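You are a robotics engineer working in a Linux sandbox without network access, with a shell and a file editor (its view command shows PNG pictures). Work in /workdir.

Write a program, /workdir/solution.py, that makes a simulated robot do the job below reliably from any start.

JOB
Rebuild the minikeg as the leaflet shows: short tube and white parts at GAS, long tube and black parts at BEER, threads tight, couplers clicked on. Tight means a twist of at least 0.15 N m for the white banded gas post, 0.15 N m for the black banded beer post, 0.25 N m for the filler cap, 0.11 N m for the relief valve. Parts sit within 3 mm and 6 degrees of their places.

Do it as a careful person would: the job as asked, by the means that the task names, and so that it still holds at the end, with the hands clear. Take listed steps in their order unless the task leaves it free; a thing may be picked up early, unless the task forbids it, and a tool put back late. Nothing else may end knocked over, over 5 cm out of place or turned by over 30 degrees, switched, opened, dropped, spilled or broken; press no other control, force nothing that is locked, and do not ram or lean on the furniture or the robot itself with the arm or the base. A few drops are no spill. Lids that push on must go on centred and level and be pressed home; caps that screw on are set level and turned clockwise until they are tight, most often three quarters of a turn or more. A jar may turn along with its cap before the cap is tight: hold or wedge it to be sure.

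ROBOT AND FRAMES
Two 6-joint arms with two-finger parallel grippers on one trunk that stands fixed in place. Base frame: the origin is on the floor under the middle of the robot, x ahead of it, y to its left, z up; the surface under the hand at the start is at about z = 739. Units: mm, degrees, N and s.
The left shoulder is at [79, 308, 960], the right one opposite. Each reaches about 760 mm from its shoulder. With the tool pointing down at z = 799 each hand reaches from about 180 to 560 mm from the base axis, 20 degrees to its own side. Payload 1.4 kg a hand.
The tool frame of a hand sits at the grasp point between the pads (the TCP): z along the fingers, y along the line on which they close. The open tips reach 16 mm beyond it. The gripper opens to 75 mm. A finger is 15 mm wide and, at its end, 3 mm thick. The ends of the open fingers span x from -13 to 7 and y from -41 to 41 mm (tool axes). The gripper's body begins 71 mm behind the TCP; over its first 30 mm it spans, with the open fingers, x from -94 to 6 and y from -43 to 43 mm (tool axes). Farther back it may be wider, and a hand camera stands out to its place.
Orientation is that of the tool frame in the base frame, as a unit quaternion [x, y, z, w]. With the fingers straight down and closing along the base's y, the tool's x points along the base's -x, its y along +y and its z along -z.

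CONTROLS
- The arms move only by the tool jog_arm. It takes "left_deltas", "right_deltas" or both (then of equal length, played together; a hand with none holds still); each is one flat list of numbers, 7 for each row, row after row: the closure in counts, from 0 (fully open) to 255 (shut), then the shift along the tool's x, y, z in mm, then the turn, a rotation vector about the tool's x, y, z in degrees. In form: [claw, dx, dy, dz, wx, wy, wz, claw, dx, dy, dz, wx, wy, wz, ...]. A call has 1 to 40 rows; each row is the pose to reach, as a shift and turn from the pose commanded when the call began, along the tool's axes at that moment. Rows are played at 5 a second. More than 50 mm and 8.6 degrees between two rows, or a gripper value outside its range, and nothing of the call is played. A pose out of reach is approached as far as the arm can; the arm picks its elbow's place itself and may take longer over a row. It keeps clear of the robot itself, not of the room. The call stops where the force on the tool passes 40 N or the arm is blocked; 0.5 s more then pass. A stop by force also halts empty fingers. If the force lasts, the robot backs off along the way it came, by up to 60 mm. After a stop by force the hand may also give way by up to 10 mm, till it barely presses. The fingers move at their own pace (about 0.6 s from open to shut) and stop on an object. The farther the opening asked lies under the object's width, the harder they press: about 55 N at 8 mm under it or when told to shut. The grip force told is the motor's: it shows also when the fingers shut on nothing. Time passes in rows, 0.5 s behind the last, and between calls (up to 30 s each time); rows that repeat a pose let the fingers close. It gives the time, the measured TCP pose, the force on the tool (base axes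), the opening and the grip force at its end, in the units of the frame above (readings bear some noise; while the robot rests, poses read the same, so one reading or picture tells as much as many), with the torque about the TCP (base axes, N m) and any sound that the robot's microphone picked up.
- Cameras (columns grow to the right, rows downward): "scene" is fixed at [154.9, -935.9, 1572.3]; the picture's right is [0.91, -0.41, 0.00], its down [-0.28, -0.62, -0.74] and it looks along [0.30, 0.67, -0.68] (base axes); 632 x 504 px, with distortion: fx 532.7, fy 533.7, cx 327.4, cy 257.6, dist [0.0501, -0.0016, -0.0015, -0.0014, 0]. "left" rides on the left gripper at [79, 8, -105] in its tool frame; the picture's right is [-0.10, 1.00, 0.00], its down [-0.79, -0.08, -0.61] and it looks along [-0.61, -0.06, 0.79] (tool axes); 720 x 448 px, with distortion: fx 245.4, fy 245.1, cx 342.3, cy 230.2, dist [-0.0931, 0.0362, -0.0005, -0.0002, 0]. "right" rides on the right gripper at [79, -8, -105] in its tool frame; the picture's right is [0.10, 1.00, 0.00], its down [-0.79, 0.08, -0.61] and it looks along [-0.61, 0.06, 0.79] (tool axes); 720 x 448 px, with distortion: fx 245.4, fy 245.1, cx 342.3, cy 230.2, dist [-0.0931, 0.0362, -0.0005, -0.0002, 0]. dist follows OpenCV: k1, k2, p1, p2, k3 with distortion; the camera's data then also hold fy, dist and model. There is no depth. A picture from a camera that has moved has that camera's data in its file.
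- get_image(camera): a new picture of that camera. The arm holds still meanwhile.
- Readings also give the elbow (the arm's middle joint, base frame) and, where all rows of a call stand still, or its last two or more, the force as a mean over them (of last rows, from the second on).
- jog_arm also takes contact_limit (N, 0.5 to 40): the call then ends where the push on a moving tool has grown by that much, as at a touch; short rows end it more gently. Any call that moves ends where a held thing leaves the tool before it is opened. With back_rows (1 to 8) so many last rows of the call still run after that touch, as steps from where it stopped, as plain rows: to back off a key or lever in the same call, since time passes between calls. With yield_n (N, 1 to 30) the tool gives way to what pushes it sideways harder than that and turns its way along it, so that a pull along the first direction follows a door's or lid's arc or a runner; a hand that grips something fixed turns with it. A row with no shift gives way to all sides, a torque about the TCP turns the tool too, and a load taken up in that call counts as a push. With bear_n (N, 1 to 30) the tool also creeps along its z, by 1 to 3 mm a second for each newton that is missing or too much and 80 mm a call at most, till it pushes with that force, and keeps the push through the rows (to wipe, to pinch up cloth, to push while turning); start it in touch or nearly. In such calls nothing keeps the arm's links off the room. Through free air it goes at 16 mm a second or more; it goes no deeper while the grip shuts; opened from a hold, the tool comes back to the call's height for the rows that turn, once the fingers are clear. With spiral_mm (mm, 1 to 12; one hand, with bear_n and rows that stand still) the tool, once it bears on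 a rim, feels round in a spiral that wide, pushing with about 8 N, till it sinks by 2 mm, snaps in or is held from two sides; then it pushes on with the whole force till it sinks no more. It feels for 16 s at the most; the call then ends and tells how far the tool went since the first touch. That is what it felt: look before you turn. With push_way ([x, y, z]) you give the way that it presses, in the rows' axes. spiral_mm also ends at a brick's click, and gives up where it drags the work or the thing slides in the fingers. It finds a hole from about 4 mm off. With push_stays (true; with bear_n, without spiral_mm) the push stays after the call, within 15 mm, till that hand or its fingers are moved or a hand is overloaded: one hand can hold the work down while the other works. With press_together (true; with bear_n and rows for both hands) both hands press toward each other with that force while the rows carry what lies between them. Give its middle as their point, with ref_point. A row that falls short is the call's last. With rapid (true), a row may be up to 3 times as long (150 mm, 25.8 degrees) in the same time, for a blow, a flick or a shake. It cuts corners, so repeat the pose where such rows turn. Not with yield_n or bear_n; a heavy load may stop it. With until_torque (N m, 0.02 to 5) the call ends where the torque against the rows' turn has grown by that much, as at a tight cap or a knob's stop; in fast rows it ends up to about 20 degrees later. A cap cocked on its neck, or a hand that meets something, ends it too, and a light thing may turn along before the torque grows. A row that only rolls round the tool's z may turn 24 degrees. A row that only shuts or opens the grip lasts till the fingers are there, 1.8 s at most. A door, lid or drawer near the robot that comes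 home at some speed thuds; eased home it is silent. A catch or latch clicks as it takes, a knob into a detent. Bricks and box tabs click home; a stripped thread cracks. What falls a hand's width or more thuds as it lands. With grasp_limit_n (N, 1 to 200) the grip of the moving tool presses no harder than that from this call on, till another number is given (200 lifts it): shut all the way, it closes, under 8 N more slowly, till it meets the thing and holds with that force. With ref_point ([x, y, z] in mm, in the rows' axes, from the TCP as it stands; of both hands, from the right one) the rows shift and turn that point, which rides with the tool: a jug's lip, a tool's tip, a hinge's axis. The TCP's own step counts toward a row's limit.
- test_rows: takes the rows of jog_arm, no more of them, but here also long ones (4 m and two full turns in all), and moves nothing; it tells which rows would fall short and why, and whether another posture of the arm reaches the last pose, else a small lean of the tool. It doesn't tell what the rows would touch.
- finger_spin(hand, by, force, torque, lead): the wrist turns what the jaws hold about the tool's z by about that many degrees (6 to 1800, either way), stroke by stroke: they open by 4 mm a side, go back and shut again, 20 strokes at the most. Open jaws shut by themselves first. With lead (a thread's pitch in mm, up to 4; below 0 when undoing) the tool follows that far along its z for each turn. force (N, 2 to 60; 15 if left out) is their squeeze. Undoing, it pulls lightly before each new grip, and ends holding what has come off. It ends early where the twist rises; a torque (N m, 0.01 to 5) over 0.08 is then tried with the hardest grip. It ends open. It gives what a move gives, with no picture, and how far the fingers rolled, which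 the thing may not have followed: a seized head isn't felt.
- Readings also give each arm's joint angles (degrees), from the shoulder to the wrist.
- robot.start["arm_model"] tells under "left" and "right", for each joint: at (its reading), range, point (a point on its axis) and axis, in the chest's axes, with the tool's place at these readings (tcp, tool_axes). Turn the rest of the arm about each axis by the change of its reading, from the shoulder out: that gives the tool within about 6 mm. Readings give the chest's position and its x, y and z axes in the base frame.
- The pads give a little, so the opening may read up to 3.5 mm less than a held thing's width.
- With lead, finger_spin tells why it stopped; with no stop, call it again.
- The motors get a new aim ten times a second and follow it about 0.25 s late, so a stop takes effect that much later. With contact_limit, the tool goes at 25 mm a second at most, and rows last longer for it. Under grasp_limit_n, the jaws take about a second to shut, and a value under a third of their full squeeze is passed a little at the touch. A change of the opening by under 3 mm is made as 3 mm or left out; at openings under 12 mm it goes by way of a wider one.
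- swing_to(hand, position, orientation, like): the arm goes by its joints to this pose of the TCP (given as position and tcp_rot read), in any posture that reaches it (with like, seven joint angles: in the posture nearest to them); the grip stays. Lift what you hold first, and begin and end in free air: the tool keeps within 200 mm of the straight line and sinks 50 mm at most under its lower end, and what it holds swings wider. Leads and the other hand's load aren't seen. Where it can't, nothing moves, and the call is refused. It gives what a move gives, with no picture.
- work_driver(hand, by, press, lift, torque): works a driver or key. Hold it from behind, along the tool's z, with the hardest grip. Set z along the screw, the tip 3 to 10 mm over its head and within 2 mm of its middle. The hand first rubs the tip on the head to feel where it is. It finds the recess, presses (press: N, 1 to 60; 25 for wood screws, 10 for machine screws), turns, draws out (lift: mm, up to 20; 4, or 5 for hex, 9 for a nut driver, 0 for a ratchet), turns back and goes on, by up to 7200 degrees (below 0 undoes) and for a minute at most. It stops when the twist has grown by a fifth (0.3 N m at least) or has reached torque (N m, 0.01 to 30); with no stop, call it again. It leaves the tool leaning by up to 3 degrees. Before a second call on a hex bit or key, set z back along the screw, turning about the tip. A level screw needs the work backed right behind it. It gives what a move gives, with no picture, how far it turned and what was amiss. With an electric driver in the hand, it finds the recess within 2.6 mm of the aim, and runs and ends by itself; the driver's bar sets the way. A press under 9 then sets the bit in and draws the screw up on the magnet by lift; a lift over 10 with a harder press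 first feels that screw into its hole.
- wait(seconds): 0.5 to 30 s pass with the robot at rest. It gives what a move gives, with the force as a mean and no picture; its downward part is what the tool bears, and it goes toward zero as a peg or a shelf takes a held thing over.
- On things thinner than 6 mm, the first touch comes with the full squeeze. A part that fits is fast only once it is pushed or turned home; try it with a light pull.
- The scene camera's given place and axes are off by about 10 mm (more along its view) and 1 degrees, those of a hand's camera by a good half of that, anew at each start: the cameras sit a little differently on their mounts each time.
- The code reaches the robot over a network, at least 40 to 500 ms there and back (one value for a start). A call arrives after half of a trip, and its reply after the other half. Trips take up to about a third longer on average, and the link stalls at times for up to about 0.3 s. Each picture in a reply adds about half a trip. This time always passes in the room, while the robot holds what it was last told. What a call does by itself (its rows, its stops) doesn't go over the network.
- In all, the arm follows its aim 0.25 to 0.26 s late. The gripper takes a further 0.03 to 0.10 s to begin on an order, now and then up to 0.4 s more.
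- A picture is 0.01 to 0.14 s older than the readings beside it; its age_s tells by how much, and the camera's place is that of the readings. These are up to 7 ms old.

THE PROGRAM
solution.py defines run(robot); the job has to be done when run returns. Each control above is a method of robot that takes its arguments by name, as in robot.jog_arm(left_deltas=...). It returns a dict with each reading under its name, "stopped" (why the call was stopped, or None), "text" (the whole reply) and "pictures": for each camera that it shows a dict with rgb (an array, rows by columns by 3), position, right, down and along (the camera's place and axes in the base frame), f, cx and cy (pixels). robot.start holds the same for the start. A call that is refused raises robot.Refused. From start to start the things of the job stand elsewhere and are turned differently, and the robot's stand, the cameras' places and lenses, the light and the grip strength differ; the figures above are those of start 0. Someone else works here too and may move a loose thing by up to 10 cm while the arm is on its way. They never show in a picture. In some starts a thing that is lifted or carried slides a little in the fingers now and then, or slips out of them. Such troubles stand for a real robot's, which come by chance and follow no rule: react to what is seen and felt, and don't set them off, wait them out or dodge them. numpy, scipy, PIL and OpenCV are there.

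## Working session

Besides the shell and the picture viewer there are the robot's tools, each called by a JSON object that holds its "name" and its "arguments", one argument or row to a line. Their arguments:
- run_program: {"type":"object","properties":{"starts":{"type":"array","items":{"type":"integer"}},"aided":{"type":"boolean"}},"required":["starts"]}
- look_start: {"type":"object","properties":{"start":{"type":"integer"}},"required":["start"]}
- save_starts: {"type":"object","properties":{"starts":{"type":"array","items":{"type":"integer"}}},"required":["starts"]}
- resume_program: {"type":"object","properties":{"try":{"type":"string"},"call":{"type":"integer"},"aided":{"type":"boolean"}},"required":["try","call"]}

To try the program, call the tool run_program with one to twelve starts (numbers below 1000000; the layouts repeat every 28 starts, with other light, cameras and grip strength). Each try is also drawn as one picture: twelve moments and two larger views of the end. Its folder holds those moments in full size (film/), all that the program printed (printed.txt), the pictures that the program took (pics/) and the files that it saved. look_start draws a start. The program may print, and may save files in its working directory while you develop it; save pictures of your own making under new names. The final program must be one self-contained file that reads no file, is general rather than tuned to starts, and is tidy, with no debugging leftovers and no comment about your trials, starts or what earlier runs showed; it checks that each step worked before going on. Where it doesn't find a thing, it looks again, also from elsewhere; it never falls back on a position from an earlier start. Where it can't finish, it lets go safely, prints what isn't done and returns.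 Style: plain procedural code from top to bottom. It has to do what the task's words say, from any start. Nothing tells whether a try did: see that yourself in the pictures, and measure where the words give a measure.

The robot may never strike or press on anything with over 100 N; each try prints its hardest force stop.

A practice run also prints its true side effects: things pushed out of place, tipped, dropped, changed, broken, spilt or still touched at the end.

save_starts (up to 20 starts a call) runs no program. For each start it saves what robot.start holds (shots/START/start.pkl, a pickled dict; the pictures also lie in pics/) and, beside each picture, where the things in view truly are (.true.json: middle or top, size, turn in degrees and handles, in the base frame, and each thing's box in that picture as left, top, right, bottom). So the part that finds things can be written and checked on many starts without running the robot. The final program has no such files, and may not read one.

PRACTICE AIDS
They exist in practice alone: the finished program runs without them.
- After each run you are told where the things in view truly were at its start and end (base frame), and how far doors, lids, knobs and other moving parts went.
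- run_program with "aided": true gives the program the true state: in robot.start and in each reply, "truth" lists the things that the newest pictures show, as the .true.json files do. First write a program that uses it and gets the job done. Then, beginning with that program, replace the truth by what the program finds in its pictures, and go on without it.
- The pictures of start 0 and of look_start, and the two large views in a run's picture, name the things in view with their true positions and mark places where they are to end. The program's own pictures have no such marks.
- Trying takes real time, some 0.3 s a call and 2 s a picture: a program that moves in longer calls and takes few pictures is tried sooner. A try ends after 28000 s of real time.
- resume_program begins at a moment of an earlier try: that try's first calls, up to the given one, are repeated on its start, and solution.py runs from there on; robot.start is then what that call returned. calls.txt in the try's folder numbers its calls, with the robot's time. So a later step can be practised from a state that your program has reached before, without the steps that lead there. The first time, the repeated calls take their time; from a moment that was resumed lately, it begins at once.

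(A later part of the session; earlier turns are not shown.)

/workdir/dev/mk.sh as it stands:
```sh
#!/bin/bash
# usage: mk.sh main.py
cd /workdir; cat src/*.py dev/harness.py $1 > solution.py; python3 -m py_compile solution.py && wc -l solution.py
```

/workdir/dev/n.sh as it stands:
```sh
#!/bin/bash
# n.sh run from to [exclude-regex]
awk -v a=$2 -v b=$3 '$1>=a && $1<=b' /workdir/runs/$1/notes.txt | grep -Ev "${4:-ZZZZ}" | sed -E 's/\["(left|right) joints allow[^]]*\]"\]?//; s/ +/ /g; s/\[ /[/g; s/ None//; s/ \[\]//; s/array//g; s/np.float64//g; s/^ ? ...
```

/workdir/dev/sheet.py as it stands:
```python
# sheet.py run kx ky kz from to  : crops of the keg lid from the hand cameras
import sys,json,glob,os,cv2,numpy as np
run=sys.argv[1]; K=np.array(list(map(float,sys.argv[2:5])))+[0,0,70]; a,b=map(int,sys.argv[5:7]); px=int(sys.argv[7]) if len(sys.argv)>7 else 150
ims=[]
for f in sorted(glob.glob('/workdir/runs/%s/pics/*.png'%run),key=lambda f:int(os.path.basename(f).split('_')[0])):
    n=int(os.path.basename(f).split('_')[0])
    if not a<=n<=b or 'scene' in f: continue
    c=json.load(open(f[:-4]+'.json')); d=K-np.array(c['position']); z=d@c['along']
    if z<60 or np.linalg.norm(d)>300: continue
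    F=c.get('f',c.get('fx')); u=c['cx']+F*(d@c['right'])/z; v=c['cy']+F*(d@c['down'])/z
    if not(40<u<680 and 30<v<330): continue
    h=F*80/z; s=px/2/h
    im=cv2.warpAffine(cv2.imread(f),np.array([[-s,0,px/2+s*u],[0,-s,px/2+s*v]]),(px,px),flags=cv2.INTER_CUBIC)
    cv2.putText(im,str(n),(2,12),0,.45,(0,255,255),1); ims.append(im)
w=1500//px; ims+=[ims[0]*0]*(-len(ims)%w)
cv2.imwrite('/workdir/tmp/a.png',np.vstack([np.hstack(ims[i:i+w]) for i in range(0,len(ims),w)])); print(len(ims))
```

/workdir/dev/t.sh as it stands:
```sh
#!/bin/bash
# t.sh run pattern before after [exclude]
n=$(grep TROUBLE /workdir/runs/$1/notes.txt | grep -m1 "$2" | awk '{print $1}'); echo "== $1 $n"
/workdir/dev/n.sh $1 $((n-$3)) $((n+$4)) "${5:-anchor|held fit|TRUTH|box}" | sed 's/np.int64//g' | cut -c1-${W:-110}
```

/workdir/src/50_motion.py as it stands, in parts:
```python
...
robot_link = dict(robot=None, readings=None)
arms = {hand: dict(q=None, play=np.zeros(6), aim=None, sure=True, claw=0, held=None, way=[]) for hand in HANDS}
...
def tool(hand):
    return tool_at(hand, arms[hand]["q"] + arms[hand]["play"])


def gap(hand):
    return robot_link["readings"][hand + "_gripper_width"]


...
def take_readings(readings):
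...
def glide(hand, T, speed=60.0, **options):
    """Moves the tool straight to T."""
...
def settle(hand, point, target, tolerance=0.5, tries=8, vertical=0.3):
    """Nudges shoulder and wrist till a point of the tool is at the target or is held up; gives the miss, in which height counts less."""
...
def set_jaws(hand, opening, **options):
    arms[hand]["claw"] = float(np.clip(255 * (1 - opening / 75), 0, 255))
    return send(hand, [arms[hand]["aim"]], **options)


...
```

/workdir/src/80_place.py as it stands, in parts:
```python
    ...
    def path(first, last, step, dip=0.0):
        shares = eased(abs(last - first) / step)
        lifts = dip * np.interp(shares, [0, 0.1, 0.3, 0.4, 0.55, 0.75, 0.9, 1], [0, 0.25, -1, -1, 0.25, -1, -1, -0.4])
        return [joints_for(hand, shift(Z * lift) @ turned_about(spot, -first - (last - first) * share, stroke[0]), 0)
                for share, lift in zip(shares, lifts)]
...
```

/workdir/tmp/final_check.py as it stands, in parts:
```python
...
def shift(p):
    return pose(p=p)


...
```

View /workdir/tmp/a.png

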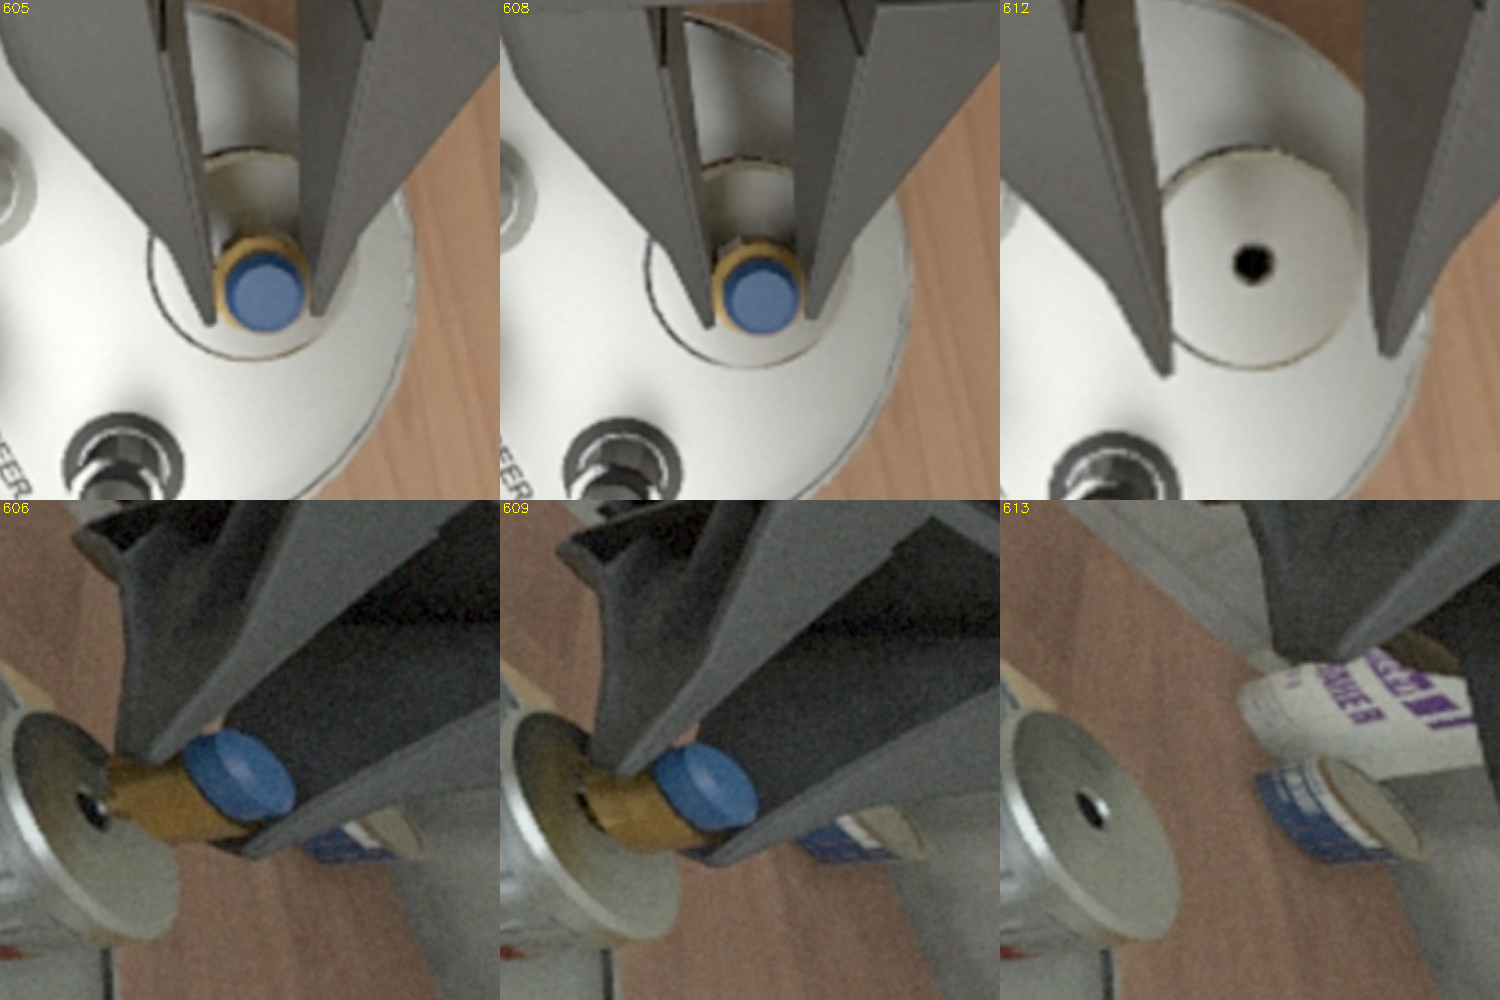

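```bash
cd /workdir && sed -n 560,600p runs/071_start409/calls.txt | tr '\n' ';'; cat runs/071_start409/pics/608_left.json; cat runs/071_start409/pics/612_left.json; ls runs | grep -E "318|224"
```

```text
560 1027.2 s get_image;561 1027.4 s get_image;562 1029.9 s jog_arm;563 1031.9 s jog_arm;564 1031.9 s get_image;565 1032.0 s get_image;566 1039.4 s jog_arm;567 1044.7 s jog_arm;568 1044.7 s get_image;569 1044.8 s get_image;570 1049.6 s jog_arm;571 1055.4 s jog_arm;572 1055.5 s get_image;573 1055.6 s get_image;574 1062.7 s jog_arm;575 1062.8 s get_image;576 1062.9 s get_image;577 1069.5 s jog_arm;578 1069.6 s get_image;579 1069.8 s get_image;580 1075.1 s jog_arm;581 1080.3 s jog_arm;582 1080.4 s get_image;583 1080.5 s get_image;584 1088.1 s jog_arm;585 1093.0 s jog_arm;586 1093.0 s get_image;587 1093.2 s get_image;588 1098.6 s jog_arm;589 1103.8 s jog_arm;590 1103.9 s get_image;591 1104.0 s get_image;592 1111.2 s jog_arm;593 1116.0 s jog_arm;594 1116.0 s get_image;595 1116.2 s get_image;596 1121.2 s jog_arm;597 1126.7 s jog_arm;598 1126.8 s get_image;599 1126.9 s get_image;600 1133.4 s jog_arm;{"position": [495.1, 41.0, 1040.3], "right": [-0.9735, 0.2174, -0.0707], "down": [0.224, 0.969, -0.104], "along": [0.0459, -0.117, -0.9921], "f": 245.4, "cx": 342.3, "cy": 230.2, "fy": 245.1, "dist": [-0.0931, 0.0362, -0.0005, -0.0002, 0], "model": "radial", "age_s": 0.11}{"position": [495.1, 41.6, 1082.8], "right": [-0.9734, 0.2174, -0.0728], "down": [0.2242, 0.969, -0.1043], "along": [0.0479, -0.1179, -0.9919], "f": 245.4, "cx": 342.3, "cy": 230.2, "fy": 245.1, "dist": [-0.0931, 0.0362, -0.0005, -0.0002, 0], "model": "radial", "age_s": 0.104}055_start224
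068_start318
069_start224
```

```bash
cd /workdir && for r in 068_start318; do grep -n "TROUBLE" runs/$r/notes.txt | head -3; done; W=200 dev/t.sh 068_start318 "valve" 60 0 "anchor|held fit|box" | head -50; cat dev/cl.py
```

```text
123: 236  494.7 TROUBLE the fingers missed the gas post
174: 394  855.7 TROUBLE the gas post can't be brought to its place in this grip
250: 543 1198.0 TROUBLE no way to take the beer post
== 068_start318 1145
1086 inspect cap 54/7.8 55/8.0
1086 versus cap end [0.22 36.04 7.83] tilt 1/0 err [-0.55 0.46 -0.17]
1086 CHECKPOINT cap
1086 PLAN valve ('right', ([70]), (17.2)) ('right', ([87., 3., 0., -0., -1., 1.]), (9.3))
1089 pick fit valve 193.48 [3.37 1.87 -5. 0. -0.01 2.02]
1092 pick fit valve 203.92 [3.77 0.85 -6.52 -0. 0.72 0.03]
1094 pick miss 0.88
1095 at grasp [-0.39 0.48 -0.43 -0.32 0.03 0.08] width 19.90
1102 PLAN valve ('right', ([-55, 0]), (9.3)) ('right', ([-55, 0]), (9.3))
1105 pick fit valve 123.14 [-4.26 2.66 -0.69 0. -0.19 0.54]
1108 pick fit valve 117.70 [-0.14 -0.89 -0.37 -0. -0.17 0.92]
1113 pick miss 1.40
1114 at grasp [2.24 -3.24 -0.5 0.69 1.06 0.22] width 19.60
1121 versus valve end [0.33 35.77 50.55] tilt 1/1 err [-0.29 -0.13 0.55]
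1127 versus valve end [-0.2 36.66 38.31] tilt 2/2 err [-0.47 0.39 0.29]
1131 lower 29 tip [0.13 -0.35 32.62] axis [1.06 -1.19] F [-0.5, -1.0, 3.3] w 19.60
1133 versus valve end [0.28 35.52 32.67] tilt 1/1 err [-0.06 -0.25 -0.33]
1137 inspect valve -38/29.3 -39/35.5 -3/37.8 -15/40.4 -3/38.0 -8/38.7
1141 inspect valve
1145 inspect valve -8/32.4 -0/35.2 9/30.1 9/30.0 -0/31.5 7/30.2
1145 TROUBLE the valve hasn't stayed in its place
# cl.py run from to hand : calls with tool pose relative to first (tool axes y; base xyz)
exec(open('/workdir/dev/off.py').read())
L=load_run(sys.argv[1]); a,b=int(sys.argv[2]),int(sys.argv[3]); h=sys.argv[4]; T0=None
for c,d in zip(L['calls'],L['calls'][1:]):
    r=c['r']
    if a<=c['n']<=b and 'clock' in r and c['name']!='get_image':
        q=read_joints(h,r); T=tool_at(h,q)@shift(Z*12); T0=T if T0 is None else T0
        print(c['n'],'%.1f'%r['clock'],' '.join('%s=%s'%(k[:5],v) for k,v in c['kw'].items()),(T-T0)[:3,3].round(1),'y %.1f'%((T-T0)[:3,3]@T0[:3,1]),'lead',(d['aim'][h]-q).round(1),'w',r[h+'_gripper_width'],r[h+'_grip_force'],'F',r[h+'_force'],r['stopped'] or '',r.get('heard') or '')
```

```bash
cd /workdir && cat > tmp/map.py <<'E'
import sys,glob,os
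run=sys.argv[1]; a,b=map(int,sys.argv[2:4])
calls=[l.split() for l in open('/workdir/runs/%s/calls.txt'%run)]
pics=sorted((int(os.path.basename(f).split('_')[0]),os.path.basename(f)) for f in glob.glob('/workdir/runs/%s/pics/*.png'%run))
pics=[p for p in pics if p[0]>0]
g=[c for c in calls if c[3]=='get_image']
print(len(g),len(pics),pics[:6])
m={int(c[0]):p[1] for c,p in zip(g,pics)}
print('; '.join('%s %s %s'%(c[0],c[1],m.get(int(c[0]),'jog')) for c in calls if a<=int(c[0])<=b))
E
python3 tmp/map.py 071_start409 520 570
```

```text
517 517 [(1, '001_left.png'), (2, '002_right.png'), (3, '003_scene.png'), (7, '007_right.png'), (9, '009_right.png'), (12, '012_right.png')]
520 959.6 jog; 521 963.0 jog; 522 963.0 569_right.png; 523 964.9 jog; 524 966.5 jog; 525 966.5 572_right.png; 526 969.7 jog; 527 970.6 jog; 528 971.6 jog; 529 972.6 jog; 530 973.7 jog; 531 975.7 jog; 532 977.5 jog; 533 979.7 jog; 534 981.4 jog; 535 982.4 jog; 536 984.4 jog; 537 987.9 jog; 538 988.9 jog; 539 993.4 jog; 540 993.5 587_left.png; 541 995.6 jog; 542 997.2 jog; 543 997.2 591_left.png; 544 1000.4 jog; 545 1001.3 jog; 546 1002.7 jog; 547 1004.9 jog; 548 1009.6 jog; 549 1011.0 jog; 550 1011.9 jog; 551 1018.2 jog; 552 1018.3 600_left.png; 553 1018.4 601_right.png; 554 1021.6 jog; 555 1022.6 jog; 556 1023.5 jog; 557 1023.6 605_left.png; 558 1023.7 606_right.png; 559 1027.2 jog; 560 1027.2 608_left.png; 561 1027.4 609_right.png; 562 1029.9 jog; 563 1031.9 jog; 564 1031.9 612_left.png; 565 1032.0 613_right.png; 566 1039.4 jog; 567 1044.7 jog; 568 1044.7 616_left.png; 569 1044.8 617_right.png; 570 1049.6 jog
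```

```bash
cd /workdir && cat > solution.py <<'E'
import time, numpy as np
def show(tag, r):
    v=[(t['centre'],t['tilt'],t['yaw']) for t in r.get('truth') or [] if 'relief' in t['name'] or 'filler' in t['name']]
    print(tag, r.get('clock'), r.get('left_position'), r.get('left_force'), r.get('left_gripper_width'), r.get('left_grip_force'), r.get('stopped'), r.get('heard'), v)
def run(robot):
    show('start', robot.start)
    time.sleep(1.5)
    show('open', robot.jog_arm(left_deltas=[138,0,0,0,0,0,0]))
    for i in range(3):
        show('img', robot.get_image(camera='right'))
    show('img', robot.get_image(camera='scene'))
E
```

```text
(no output)
```

{"name": "resume_program", "arguments": {
  "try": "071_start409",
  "call": 561,
  "aided": true
}}

```text
start 409: the program ran to its end; ended at 1030 s after 5 calls; force stops 0; side effects: kh relief is still touched; picture: runs/072_start409/film.png
truly, at the start (base frame, mm): minikeg middle [465.0, 16.0, 807.0], turned -74.0 degrees; short gas tube middle [609.0, 22.0, 757.0], turned -99.0 degrees; poppet valve middle [313.0, 258.0, 744.0], turned 17.0 degrees; long beer tube middle [572.0, 246.0, 802.0], turned -77.0 degrees; poppet valve middle [304.0, 68.0, 744.0], turned 74.0 degrees; sealing ring middle [292.0, -134.0, 735.0], turned -29.0 degrees; white banded gas post middle [557.0, 370.0, 743.0], turned -84.0 degrees; gas coupler middle [542.0, -248.0, 744.0], turned -25.0 degrees; black banded beer post middle [350.0, 151.0, 743.0], turned -69.0 degrees; beer coupler middle [635.0, -308.0, 744.0], turned 104.0 degrees; filler cap middle [480.0, -468.0, 745.0], turned 51.0 degrees; relief valve middle [507.0, -118.0, 741.0], turned 162.0 degrees; parts block middle [427.0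, 207.0, 740.0], turned -86.0 degrees; tube rack middle [579.0, 215.0, 749.0], turned -77.0 degrees
truly, at the end (base frame, mm): minikeg middle [466.0, 16.0, 807.0], turned -74.0 degrees; poppet valve middle [452.0, -37.0, 883.0], turned 48.0 degrees; long beer tube middle [453.0, -37.0, 812.0], turned -107.0 degrees; poppet valve middle [426.0, 54.0, 883.0], turned 139.0 degrees; sealing ring middle [500.0, 26.0, 865.0], turned 14.0 degrees; white banded gas post middle [426.0, 54.0, 882.0], turned 85.0 degrees; gas coupler middle [542.0, -248.0, 744.0], turned -25.0 degrees; black banded beer post middle [453.0, -38.0, 882.0], turned -102.0 degrees; beer coupler middle [635.0, -308.0, 744.0], turned 104.0 degrees; filler cap middle [500.0, 26.0, 883.0], turned 114.0 degrees; relief valve middle [508.0, 43.0, 907.0], turned 25.0 degrees; parts block middle [427.0, 207.0, 740.0], turned -86.0 degrees; tube rack middle [579.0, 215.0, 749.0], turned -77.0 degrees; leaflet middle [810.0, -251.0, 863.0], turned -86.0 degrees
start 1027.4 [500.6, 25.1, 910.5] [2.0, -0.5, 2.9] 19.3 41.5 None None [([500.0, 26.0, 883.0], 0, 114.0), ([501.0, 25.0, 910.0], 2, -48.0)]
open 1029.9 [501.1, 25.1, 909.5] [1.4, 0.0, 2.6] 34.4 0.1 None None [([500.0, 26.0, 883.0], 0, 114.0), ([508.0, 43.0, 907.0], 90, 25.0)]
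img None None None None None None None [([500.0, 26.0, 883.0], 0, 114.0), ([508.0, 43.0, 907.0], 90, 25.0)]
img None None None None None None None [([500.0, 26.0, 883.0], 0, 114.0), ([508.0, 43.0, 907.0], 90, 25.0)]
img None None None None None None None [([500.0, 26.0, 883.0], 0, 114.0), ([508.0, 43.0, 907.0], 90, 25.0)]
img None None None None None None None [([500.0, 26.0, 883.0], 0, 114.0), ([508.0, 43.0, 907.0], 90, 25.0)]
```

```bash
cd /workdir && ls runs/072_start409/film runs/072_start409/pics; cat > solution.py <<'E'
import time, numpy as np
def show(tag, r):
    v=[(t['centre'],t['tilt'],t['yaw']) for t in r.get('truth') or [] if 'relief' in t['name']]
    print(tag, r.get('clock'), r.get('left_position'), r.get('left_force'), r.get('left_torque'), r.get('left_gripper_width'), r.get('left_grip_force'), r.get('stopped'), r.get('heard'), v)
def run(robot):
    show('start', robot.start)
    show('wait', robot.wait(seconds=5))
    show('wait', robot.wait(seconds=5))
    show('open', robot.jog_arm(left_deltas=[138,0,0,0,0,0,0]))
    show('img', robot.get_image(camera='right'))
E
```

```text
runs/072_start409/film:
00_0s.png
01_25s.png
02_60s.png
03_115s.png
04_157s.png
05_241s.png
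06_332s.png
07_469s.png
08_588s.png
09_726s.png
10_996s.png
11_1030s.png

runs/072_start409/pics:
610_right.json
610_right.png
612_right.json
612_right.png
613_right.json
613_right.png
614_right.json
614_right.png
615_scene.json
615_scene.png
```

{"name": "resume_program", "arguments": {
  "try": "071_start409",
  "call": 561,
  "aided": true
}}

```text
start 409: the program ran to its end; ended at 1040 s after 4 calls; force stops 0; side effects: kh relief is still touched; picture: runs/073_start409/film.png
truly, at the start (base frame, mm): minikeg middle [465.0, 16.0, 807.0], turned -74.0 degrees; short gas tube middle [609.0, 22.0, 757.0], turned -99.0 degrees; poppet valve middle [313.0, 258.0, 744.0], turned 17.0 degrees; long beer tube middle [572.0, 246.0, 802.0], turned -77.0 degrees; poppet valve middle [304.0, 68.0, 744.0], turned 74.0 degrees; sealing ring middle [292.0, -134.0, 735.0], turned -29.0 degrees; white banded gas post middle [557.0, 370.0, 743.0], turned -84.0 degrees; gas coupler middle [542.0, -248.0, 744.0], turned -25.0 degrees; black banded beer post middle [350.0, 151.0, 743.0], turned -69.0 degrees; beer coupler middle [635.0, -308.0, 744.0], turned 104.0 degrees; filler cap middle [480.0, -468.0, 745.0], turned 51.0 degrees; relief valve middle [507.0, -118.0, 741.0], turned 162.0 degrees; parts block middle [427.0, 207.0, 740.0], turned -86.0 degrees; tube rack middle [579.0, 215.0, 749.0], turned -77.0 degrees
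truly, at the end (base frame, mm): minikeg middle [466.0, 16.0, 807.0], turned -74.0 degrees; poppet valve middle [426.0, 54.0, 883.0], turned 139.0 degrees; sealing ring middle [500.0, 26.0, 865.0], turned 14.0 degrees; white banded gas post middle [426.0, 54.0, 882.0], turned 85.0 degrees; gas coupler middle [542.0, -248.0, 744.0], turned -25.0 degrees; black banded beer post middle [453.0, -38.0, 882.0], turned -102.0 degrees; beer coupler middle [635.0, -308.0, 744.0], turned 104.0 degrees; filler cap middle [500.0, 26.0, 883.0], turned 114.0 degrees; relief valve middle [507.0, 45.0, 907.0], turned 24.0 degrees; parts block middle [427.0, 207.0, 740.0], turned -86.0 degrees; tube rack middle [579.0, 215.0, 749.0], turned -77.0 degrees; leaflet middle [810.0, -251.0, 863.0], turned -86.0 degrees
start 1027.4 [500.7, 25.1, 910.6] [1.2, 0.5, 1.5] [0.04, 0.06, 0.0] 19.3 41.1 None None [([501.0, 25.0, 910.0], 2, -48.0)]
wait 1033.0 [500.5, 24.8, 910.6] [-1.2, 1.6, 2.5] [0.05, 0.1, -0.02] 19.3 41.2 None None [([501.0, 25.0, 910.0], 2, -48.0)]
wait 1038.5 [500.7, 25.0, 910.6] [-0.7, 0.2, 1.4] [0.01, 0.08, 0.02] 19.3 40.7 None None [([501.0, 25.0, 910.0], 2, -48.0)]
open 1039.5 [500.9, 25.3, 909.8] [-0.7, 0.9, 2.4] [0.02, 0.07, 0.01] 34.4 0.0 None None [([507.0, 45.0, 907.0], 90, 24.0)]
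img None None None None None None None None [([507.0, 45.0, 907.0], 90, 24.0)]
```

```bash
cd /workdir && cat > solution.py <<'E'
import time, numpy as np
def show(tag, r):
    v=[(t['centre'],t['tilt'],t['yaw']) for t in r.get('truth') or [] if 'relief' in t['name']]
    print(tag, r.get('left_position'), r.get('left_force'), r.get('left_gripper_width'), r.get('left_grip_force'), r.get('stopped'), r.get('heard'), v)
def run(robot):
    for f in (20,10,5,2,1):
        show(f, robot.jog_arm(left_deltas=[255,0,0,0,0,0,0]*3, grasp_limit_n=f))
    for w in (23,26,34):
        show(w, robot.jog_arm(left_deltas=[255*(1-w/75),0,0,0,0,0,0]))
    show('img', robot.get_image(camera='right'))
E
```

```text
(no output)
```

{"name": "resume_program", "arguments": {
  "try": "071_start409",
  "call": 561,
  "aided": true
}}

```text
start 409: the program ran to its end; ended at 1036 s after 9 calls; force stops 0; side effects: none; picture: runs/074_start409/film.png
truly, at the start (base frame, mm): minikeg middle [465.0, 16.0, 807.0], turned -74.0 degrees; short gas tube middle [609.0, 22.0, 757.0], turned -99.0 degrees; poppet valve middle [313.0, 258.0, 744.0], turned 17.0 degrees; long beer tube middle [572.0, 246.0, 802.0], turned -77.0 degrees; poppet valve middle [304.0, 68.0, 744.0], turned 74.0 degrees; sealing ring middle [292.0, -134.0, 735.0], turned -29.0 degrees; white banded gas post middle [557.0, 370.0, 743.0], turned -84.0 degrees; gas coupler middle [542.0, -248.0, 744.0], turned -25.0 degrees; black banded beer post middle [350.0, 151.0, 743.0], turned -69.0 degrees; beer coupler middle [635.0, -308.0, 744.0], turned 104.0 degrees; filler cap middle [480.0, -468.0, 745.0], turned 51.0 degrees; relief valve middle [507.0, -118.0, 741.0], turned 162.0 degrees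; parts block middle [427.0, 207.0, 740.0], turned -86.0 degrees; tube rack middle [579.0, 215.0, 749.0], turned -77.0 degrees
truly, at the end (base frame, mm): minikeg middle [466.0, 16.0, 807.0], turned -74.0 degrees; poppet valve middle [426.0, 54.0, 883.0], turned 139.0 degrees; sealing ring middle [500.0, 26.0, 865.0], turned 14.0 degrees; white banded gas post middle [426.0, 54.0, 882.0], turned 85.0 degrees; gas coupler middle [542.0, -248.0, 744.0], turned -25.0 degrees; black banded beer post middle [453.0, -38.0, 882.0], turned -102.0 degrees; beer coupler middle [635.0, -308.0, 744.0], turned 104.0 degrees; filler cap middle [500.0, 26.0, 883.0], turned 114.0 degrees; relief valve middle [500.0, 26.0, 907.0], turned -48.0 degrees; parts block middle [427.0, 207.0, 740.0], turned -86.0 degrees; tube rack middle [579.0, 215.0, 749.0], turned -77.0 degrees; leaflet middle [810.0, -251.0, 863.0], turned -86.0 degrees
20 [500.6, 25.0, 910.5] [0.0, 0.9, 1.7] 19.8 23.7 None None [([501.0, 25.0, 910.0], 2, -48.0)]
10 [500.8, 25.2, 910.4] [-1.9, 0.5, 1.6] 19.9 10.6 None None [([501.0, 25.0, 910.0], 2, -48.0)]
5 [500.6, 25.0, 910.5] [-0.1, 1.0, 2.7] 20.1 6.6 None None [([501.0, 25.0, 910.0], 2, -48.0)]
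2 [500.8, 25.3, 910.4] [-1.7, 0.4, 2.0] 20.2 6.3 None None [([501.0, 25.0, 910.0], 2, -48.0)]
1 [500.6, 25.0, 910.4] [-2.8, 0.5, 2.3] 20.2 5.1 None None [([501.0, 25.0, 910.0], 2, -48.0)]
23 [501.2, 24.9, 909.6] [-0.3, -0.7, 0.4] 23.2 0.0 None None [([500.0, 26.0, 907.0], 0, -48.0)]
26 [501.5, 24.9, 909.0] [0.6, 0.7, 1.3] 26.2 0.1 None None [([500.0, 26.0, 907.0], 0, -48.0)]
34 [501.1, 25.0, 907.9] [-3.3, 0.6, 0.1] 34.2 0.1 None None [([500.0, 26.0, 907.0], 0, -48.0)]
img None None None None None None [([500.0, 26.0, 907.0], 0, -48.0)]
```

```bash
cd /workdir && cat > solution.py <<'E'
import time, numpy as np
def show(tag, r):
    v=[(t['centre'],t['tilt'],t['yaw']) for t in r.get('truth') or [] if 'relief' in t['name']]
    print(tag, r.get('clock'), r.get('left_position'), r.get('left_force'), r.get('left_gripper_width'), r.get('left_grip_force'), r.get('stopped'), r.get('heard'), v)
def run(robot):
    for w in (23,26,34):
        show(w, robot.jog_arm(left_deltas=[255*(1-w/75),0,0,0,0,0,0]))
    show('img', robot.get_image(camera='right'))
E
```

```text
(no output)
```

{"name": "resume_program", "arguments": {
  "try": "071_start409",
  "call": 561,
  "aided": true
}}

```text
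start 409: the program ran to its end; ended at 1031 s after 4 calls; force stops 0; side effects: none; picture: runs/075_start409/film.png
truly, at the start (base frame, mm): minikeg middle [465.0, 16.0, 807.0], turned -74.0 degrees; short gas tube middle [609.0, 22.0, 757.0], turned -99.0 degrees; poppet valve middle [313.0, 258.0, 744.0], turned 17.0 degrees; long beer tube middle [572.0, 246.0, 802.0], turned -77.0 degrees; poppet valve middle [304.0, 68.0, 744.0], turned 74.0 degrees; sealing ring middle [292.0, -134.0, 735.0], turned -29.0 degrees; white banded gas post middle [557.0, 370.0, 743.0], turned -84.0 degrees; gas coupler middle [542.0, -248.0, 744.0], turned -25.0 degrees; black banded beer post middle [350.0, 151.0, 743.0], turned -69.0 degrees; beer coupler middle [635.0, -308.0, 744.0], turned 104.0 degrees; filler cap middle [480.0, -468.0, 745.0], turned 51.0 degrees; relief valve middle [507.0, -118.0, 741.0], turned 162.0 degrees; parts block middle [427.0, 207.0, 740.0], turned -86.0 degrees; tube rack middle [579.0, 215.0, 749.0], turned -77.0 degrees
truly, at the end (base frame, mm): minikeg middle [466.0, 16.0, 807.0], turned -74.0 degrees; poppet valve middle [426.0, 54.0, 883.0], turned 139.0 degrees; sealing ring middle [500.0, 26.0, 865.0], turned 14.0 degrees; white banded gas post middle [426.0, 54.0, 882.0], turned 85.0 degrees; gas coupler middle [542.0, -248.0, 744.0], turned -25.0 degrees; black banded beer post middle [453.0, -38.0, 882.0], turned -102.0 degrees; beer coupler middle [635.0, -308.0, 744.0], turned 104.0 degrees; filler cap middle [500.0, 26.0, 883.0], turned 114.0 degrees; relief valve middle [500.0, 26.0, 907.0], turned -48.0 degrees; parts block middle [427.0, 207.0, 740.0], turned -86.0 degrees; tube rack middle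 [579.0, 215.0, 749.0], turned -77.0 degrees; leaflet middle [810.0, -251.0, 863.0], turned -86.0 degrees
23 1028.7 [500.8, 25.1, 909.5] [1.5, 0.1, 2.1] 23.6 0.2 None None [([500.0, 26.0, 907.0], 0, -48.0)]
26 1029.9 [501.0, 25.1, 908.2] [-1.8, 1.6, 1.0] 26.6 0.1 None None [([500.0, 26.0, 907.0], 0, -48.0)]
34 1030.7 [501.1, 25.1, 908.2] [0.3, -0.5, 1.9] 34.5 0.1 None None [([500.0, 26.0, 907.0], 0, -48.0)]
img None None None None None None None [([500.0, 26.0, 907.0], 0, -48.0)]
```

```bash
cd /workdir && cat > solution.py <<'E'
import time, numpy as np
def show(tag, r):
    v=[(t['centre'],t['tilt'],t['yaw']) for t in r.get('truth') or [] if 'relief' in t['name']]
    print(tag, r.get('clock'), r.get('left_position'), r.get('left_force'), r.get('left_gripper_width'), r.get('left_grip_force'), r.get('stopped'), r.get('heard'), v)
def run(robot):
    for f in (4,):
        show(f, robot.jog_arm(left_deltas=[255,0,0,0,0,0,0], grasp_limit_n=f))
    for w in (34.4,):
        show(w, robot.jog_arm(left_deltas=[255*(1-w/75),0,0,0,0,0,0]))
    show('img', robot.get_image(camera='right'))
E
```

```text
(no output)
```

{"name": "resume_program", "arguments": {
  "try": "071_start409",
  "call": 561,
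  "aided": true
}}

```text
start 409: the program ran to its end; ended at 1030 s after 3 calls; force stops 0; side effects: none; picture: runs/076_start409/film.png
truly, at the start (base frame, mm): minikeg middle [465.0, 16.0, 807.0], turned -74.0 degrees; short gas tube middle [609.0, 22.0, 757.0], turned -99.0 degrees; poppet valve middle [313.0, 258.0, 744.0], turned 17.0 degrees; long beer tube middle [572.0, 246.0, 802.0], turned -77.0 degrees; poppet valve middle [304.0, 68.0, 744.0], turned 74.0 degrees; sealing ring middle [292.0, -134.0, 735.0], turned -29.0 degrees; white banded gas post middle [557.0, 370.0, 743.0], turned -84.0 degrees; gas coupler middle [542.0, -248.0, 744.0], turned -25.0 degrees; black banded beer post middle [350.0, 151.0, 743.0], turned -69.0 degrees; beer coupler middle [635.0, -308.0, 744.0], turned 104.0 degrees; filler cap middle [480.0, -468.0, 745.0], turned 51.0 degrees; relief valve middle [507.0, -118.0, 741.0], turned 162.0 degrees; parts block middle [427.0, 207.0, 740.0], turned -86.0 degrees; tube rack middle [579.0, 215.0, 749.0], turned -77.0 degrees
truly, at the end (base frame, mm): minikeg middle [466.0, 16.0, 807.0], turned -74.0 degrees; poppet valve middle [426.0, 54.0, 883.0], turned 139.0 degrees; sealing ring middle [500.0, 26.0, 865.0], turned 14.0 degrees; white banded gas post middle [426.0, 54.0, 882.0], turned 85.0 degrees; gas coupler middle [542.0, -248.0, 744.0], turned -25.0 degrees; black banded beer post middle [453.0, -38.0, 882.0], turned -102.0 degrees; beer coupler middle [635.0, -308.0, 744.0], turned 104.0 degrees; filler cap middle [501.0, 26.0, 883.0], turned 114.0 degrees; relief valve middle [625.0, -47.0, 745.0], turned -171.0 degrees; parts block middle [427.0, 207.0, 740.0], turned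 -86.0 degrees; tube rack middle [579.0, 215.0, 749.0], turned -77.0 degrees; leaflet middle [810.0, -251.0, 863.0], turned -86.0 degrees
4 1028.7 [500.7, 25.0, 910.6] [-0.8, 1.3, 2.1] 20.2 6.6 None None [([501.0, 25.0, 910.0], 2, -48.0)]
34.4 1029.6 [500.9, 25.2, 910.2] [-1.6, 0.2, 1.4] 34.2 0.1 None thud [([615.0, -17.0, 752.0], 165, -150.0)]
img None None None None None None None [([622.0, -36.0, 742.0], 97, -146.0)]
```

```bash
cd /workdir && python3 tmp/map.py 071_start402 190 290; python3 dev/sheet.py 071_start402 414 -147 812 215 330 200
```

```text
456 456 [(1, '001_left.png'), (2, '002_right.png'), (3, '003_scene.png'), (7, '007_right.png'), (9, '009_right.png'), (12, '012_right.png')]
190 384.2 jog; 191 385.9 jog; 192 386.2 223_right.png; 193 389.0 jog; 194 390.2 jog; 195 391.3 jog; 196 392.5 jog; 197 393.6 jog; 198 395.3 jog; 199 397.7 jog; 200 401.2 jog; 201 402.8 jog; 202 404.5 jog; 203 416.7 jog; 204 416.9 237_left.png; 205 417.3 238_right.png; 206 419.8 jog; 207 420.9 jog; 208 421.1 241_left.png; 209 421.5 242_right.png; 210 423.3 jog; 211 425.4 jog; 212 425.7 245_left.png; 213 426.0 246_right.png; 214 427.7 jog; 215 429.9 jog; 216 430.1 249_left.png; 217 430.5 250_right.png; 218 463.5 jog; 219 464.5 jog; 220 468.5 jog; 221 468.8 255_right.png; 222 470.2 jog; 223 472.0 jog; 224 472.2 258_right.png; 225 475.1 jog; 226 476.8 jog; 227 479.2 jog; 228 483.1 jog; 229 485.5 jog; 230 487.5 jog; 231 489.5 jog; 232 491.6 jog; 233 493.4 jog; 234 494.7 jog; 235 495.0 270_right.png; 236 499.4 jog; 237 501.2 jog; 238 501.4 273_right.png; 239 504.4 jog; 240 505.5 jog; 241 506.7 jog; 242 507.8 jog; 243 509.6 jog; 244 512.0 jog; 245 516.4 jog; 246 517.9 jog; 247 518.9 jog; 248 545.6 jog; 249 545.9 286_left.png; 250 546.3 287_right.png; 251 548.5 jog; 252 549.6 jog; 253 550.8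 jog; 254 551.0 291_left.png; 255 551.3 292_right.png; 256 553.1 jog; 257 554.3 jog; 258 555.5 jog; 259 557.6 jog; 260 557.8 297_left.png; 261 558.2 298_right.png; 262 560.0 jog; 263 562.1 jog; 264 562.4 301_left.png; 265 562.8 302_right.png; 266 563.6 303_left.png; 267 564.0 304_right.png; 268 575.2 jog; 269 578.8 jog; 270 579.7 jog; 271 583.0 jog; 272 583.2 310_left.png; 273 585.7 jog; 274 587.3 jog; 275 587.6 313_left.png; 276 590.6 jog; 277 591.7 jog; 278 594.1 jog; 279 598.4 jog; 280 600.8 jog; 281 602.7 jog; 282 603.8 jog; 283 605.9 jog; 284 609.2 jog; 285 610.5 jog; 286 615.6 jog; 287 615.9 326_right.png; 288 618.8 jog; 289 620.5 jog; 290 620.7 329_right.png
21
```

View /workdir/runs/071_start402/film.png

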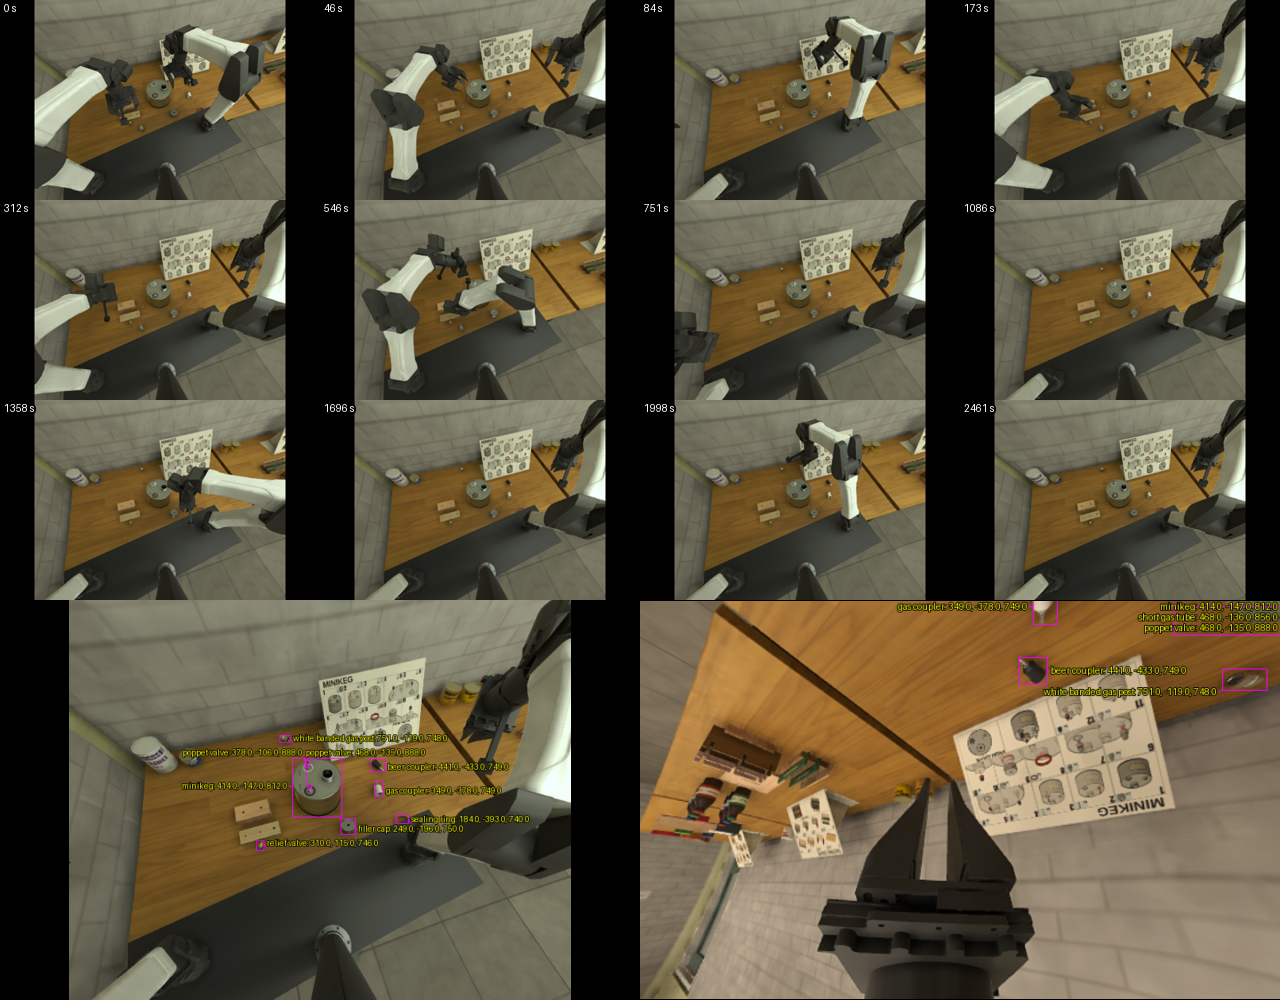

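```bash
cd /workdir && cat > dev/m21.py <<'E'
def main(robot):
    h='left'; robot_link['robot']=robot; take_readings(robot.wait(seconds=0.5)); arms[h].update(claw=255,sure=False)
    def v(r=None):
        r=robot.get_image(camera='right')
        t=[t for t in r['truth'] if 'relief' in t['name']]
        return (np.array(t[0]['centre'])-[500,26,907],t[0]['tilt']) if t else (np.full(3,99.),99)
    T0=shift([-0.7,0.7,-3])@tool(h)
    set_jaws(h,23); set_jaws(h,30); glide(h,shift(Z*25)@T0); glide(h,T0,30)
    rg=np.random.default_rng(1)
    for i in range(40):
        glide(h,T0,15); settle(h,np.zeros(3),T0[:3,3],0.5,4,1)
        set_jaws(h,0,grasp_limit_n=45)
        off=np.r_[rg.normal(0,1.0,2),0]
        glide(h,shift(Z*11)@T0,20); settle(h,np.zeros(3),T0[:3,3]+Z*10+off,0.5,4,0.3)
        a=v()
        glide(h,shift(off-Z*0.5)@T0,15,free=False); b=v(); F=robot_link['readings'][h+'_force']
        if i<24: set_jaws(h,gap(h)+3.7)
        set_jaws(h,34.4); c=v()
        print(i,off[:2].round(1),a[0],b,F[2],'->',c)
        if c[1]>30: break
E
dev/mk.sh dev/m21.py
```

```text
2599 solution.py
```

{"name": "resume_program", "arguments": {
  "try": "071_start409",
  "call": 561,
  "aided": true
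}}

```text
start 409: the program ran to its end; ended at 1047 s after 20 calls; force stops 0; side effects: none; picture: runs/077_start409/film.png
truly, at the start (base frame, mm): minikeg middle [465.0, 16.0, 807.0], turned -74.0 degrees; short gas tube middle [609.0, 22.0, 757.0], turned -99.0 degrees; poppet valve middle [313.0, 258.0, 744.0], turned 17.0 degrees; long beer tube middle [572.0, 246.0, 802.0], turned -77.0 degrees; poppet valve middle [304.0, 68.0, 744.0], turned 74.0 degrees; sealing ring middle [292.0, -134.0, 735.0], turned -29.0 degrees; white banded gas post middle [557.0, 370.0, 743.0], turned -84.0 degrees; gas coupler middle [542.0, -248.0, 744.0], turned -25.0 degrees; black banded beer post middle [350.0, 151.0, 743.0], turned -69.0 degrees; beer coupler middle [635.0, -308.0, 744.0], turned 104.0 degrees; filler cap middle [480.0, -468.0, 745.0], turned 51.0 degrees; relief valve middle [507.0, -118.0, 741.0], turned 162.0 degrees; parts block middle [427.0, 207.0, 740.0], turned -86.0 degrees; tube rack middle [579.0, 215.0, 749.0], turned -77.0 degrees
truly, at the end (base frame, mm): minikeg middle [466.0, 16.0, 807.0], turned -74.0 degrees; poppet valve middle [426.0, 54.0, 883.0], turned 139.0 degrees; sealing ring middle [500.0, 26.0, 865.0], turned 14.0 degrees; white banded gas post middle [426.0, 54.0, 882.0], turned 85.0 degrees; gas coupler middle [542.0, -248.0, 744.0], turned -25.0 degrees; black banded beer post middle [453.0, -38.0, 882.0], turned -102.0 degrees; beer coupler middle [635.0, -308.0, 744.0], turned 104.0 degrees; filler cap middle [500.0, 26.0, 883.0], turned 114.0 degrees; relief valve middle [501.0, 41.0, 907.0], turned 14.0 degrees; parts block middle [427.0, 207.0, 740.0], turned -86.0 degrees;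 tube rack middle [579.0, 215.0, 749.0], turned -77.0 degrees; leaflet middle [810.0, -251.0, 863.0], turned -86.0 degrees
0 [0.3 0.8] [ 2. 15. 11.] (array([ 1., 15.,  0.]), 90) 1.5 -> (array([ 1., 15.,  0.]), 90)
cpu 0 real 21 calls 20 MB 91
```

```bash
cd /workdir && cat > solution.py <<'E'
import time, numpy as np
from scipy.spatial.transform import Rotation
def show(tag, r):
    v=[(t['centre'],t['tilt'],t['yaw']) for t in r.get('truth') or [] if 'relief' in t['name']]
    print(tag, r.get('left_position'), r.get('left_force'), r.get('left_gripper_width'), r.get('heard'), v)
def run(robot):
    R=Rotation.from_quat(robot.start['left_tcp_rot']).as_matrix()
    print([t for t in robot.start['truth'] if 'relief' in t['name'] or 'filler' in t['name']])
    for i in range(8):
        show(i, robot.jog_arm(left_deltas=[255,*(R.T@[0,0,-1.0]),0,0,0]*2))
    show('open', robot.jog_arm(left_deltas=[138,0,0,0,0,0,0]))
    show('img', robot.get_image(camera='right'))
E
```

```text
(no output)
```

{"name": "resume_program", "arguments": {
  "try": "071_start409",
  "call": 561,
  "aided": true
}}

```text
start 409: the program ran to its end; ended at 1036 s after 10 calls; force stops 0; side effects: none; picture: runs/078_start409/film.png
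truly, at the start (base frame, mm): minikeg middle [465.0, 16.0, 807.0], turned -74.0 degrees; short gas tube middle [609.0, 22.0, 757.0], turned -99.0 degrees; poppet valve middle [313.0, 258.0, 744.0], turned 17.0 degrees; long beer tube middle [572.0, 246.0, 802.0], turned -77.0 degrees; poppet valve middle [304.0, 68.0, 744.0], turned 74.0 degrees; sealing ring middle [292.0, -134.0, 735.0], turned -29.0 degrees; white banded gas post middle [557.0, 370.0, 743.0], turned -84.0 degrees; gas coupler middle [542.0, -248.0, 744.0], turned -25.0 degrees; black banded beer post middle [350.0, 151.0, 743.0], turned -69.0 degrees; beer coupler middle [635.0, -308.0, 744.0], turned 104.0 degrees; filler cap middle [480.0, -468.0, 745.0], turned 51.0 degrees; relief valve middle [507.0, -118.0, 741.0], turned 162.0 degrees; parts block middle [427.0, 207.0, 740.0], turned -86.0 degrees; tube rack middle [579.0, 215.0, 749.0], turned -77.0 degrees
truly, at the end (base frame, mm): minikeg middle [466.0, 16.0, 807.0], turned -74.0 degrees; poppet valve middle [426.0, 54.0, 883.0], turned 139.0 degrees; sealing ring middle [500.0, 26.0, 865.0], turned 14.0 degrees; white banded gas post middle [426.0, 54.0, 882.0], turned 85.0 degrees; gas coupler middle [542.0, -248.0, 744.0], turned -25.0 degrees; black banded beer post middle [453.0, -38.0, 882.0], turned -102.0 degrees; beer coupler middle [635.0, -308.0, 744.0], turned 104.0 degrees; filler cap middle [501.0, 26.0, 883.0], turned 114.0 degrees; relief valve middle [501.0, 26.0, 907.0], turned -47.0 degrees; tube rack middle [579.0, 215.0, 749.0], turned -77.0 degrees; parts block middle [427.0, 207.0, 740.0], turned -86.0 degrees; leaflet middle [810.0, -251.0, 863.0], turned -86.0 degrees
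[{'name': 'filler cap', 'centre': [500.0, 26.0, 883.0], 'size': [54.0, 53.0, 28.0], 'yaw': 114.0, 'tilt': 0, 'foot_top_z': [869.0, 897.0]}, {'name': 'relief valve', 'centre': [501.0, 25.0, 910.0], 'size': [21.0, 20.0, 30.0], 'yaw': -48.0, 'tilt': 2, 'foot_top_z': [894.0, 925.0]}]
0 [500.6, 25.0, 910.4] [-0.2, 0.6, 2.3] 19.5 None [([501.0, 25.0, 910.0], 2, -48.0)]
1 [500.7, 25.2, 910.4] [-1.4, 0.1, 2.8] 19.3 None [([501.0, 25.0, 910.0], 2, -48.0)]
2 [500.7, 25.1, 910.5] [-0.7, 1.4, 3.5] 19.3 None [([501.0, 25.0, 910.0], 2, -48.0)]
3 [500.4, 24.8, 910.3] [-0.6, 0.8, 2.8] 19.3 None [([501.0, 25.0, 910.0], 2, -48.0)]
4 [500.5, 24.9, 910.2] [0.2, 1.8, 3.4] 19.5 None [([501.0, 25.0, 910.0], 2, -48.0)]
5 [500.5, 24.9, 910.2] [-0.5, 0.8, 4.1] 19.3 None [([501.0, 25.0, 910.0], 2, -48.0)]
6 [500.4, 24.8, 910.2] [-0.3, 0.8, 4.1] 19.3 None [([501.0, 25.0, 910.0], 2, -48.0)]
7 [500.4, 24.8, 910.1] [-0.1, 0.6, 4.2] 19.3 None [([501.0, 25.0, 910.0], 2, -48.0)]
open [501.9, 24.2, 908.2] [-1.2, -0.1, 2.3] 34.6 None [([501.0, 26.0, 907.0], 0, -47.0)]
img None None None None [([501.0, 26.0, 907.0], 0, -47.0)]
```

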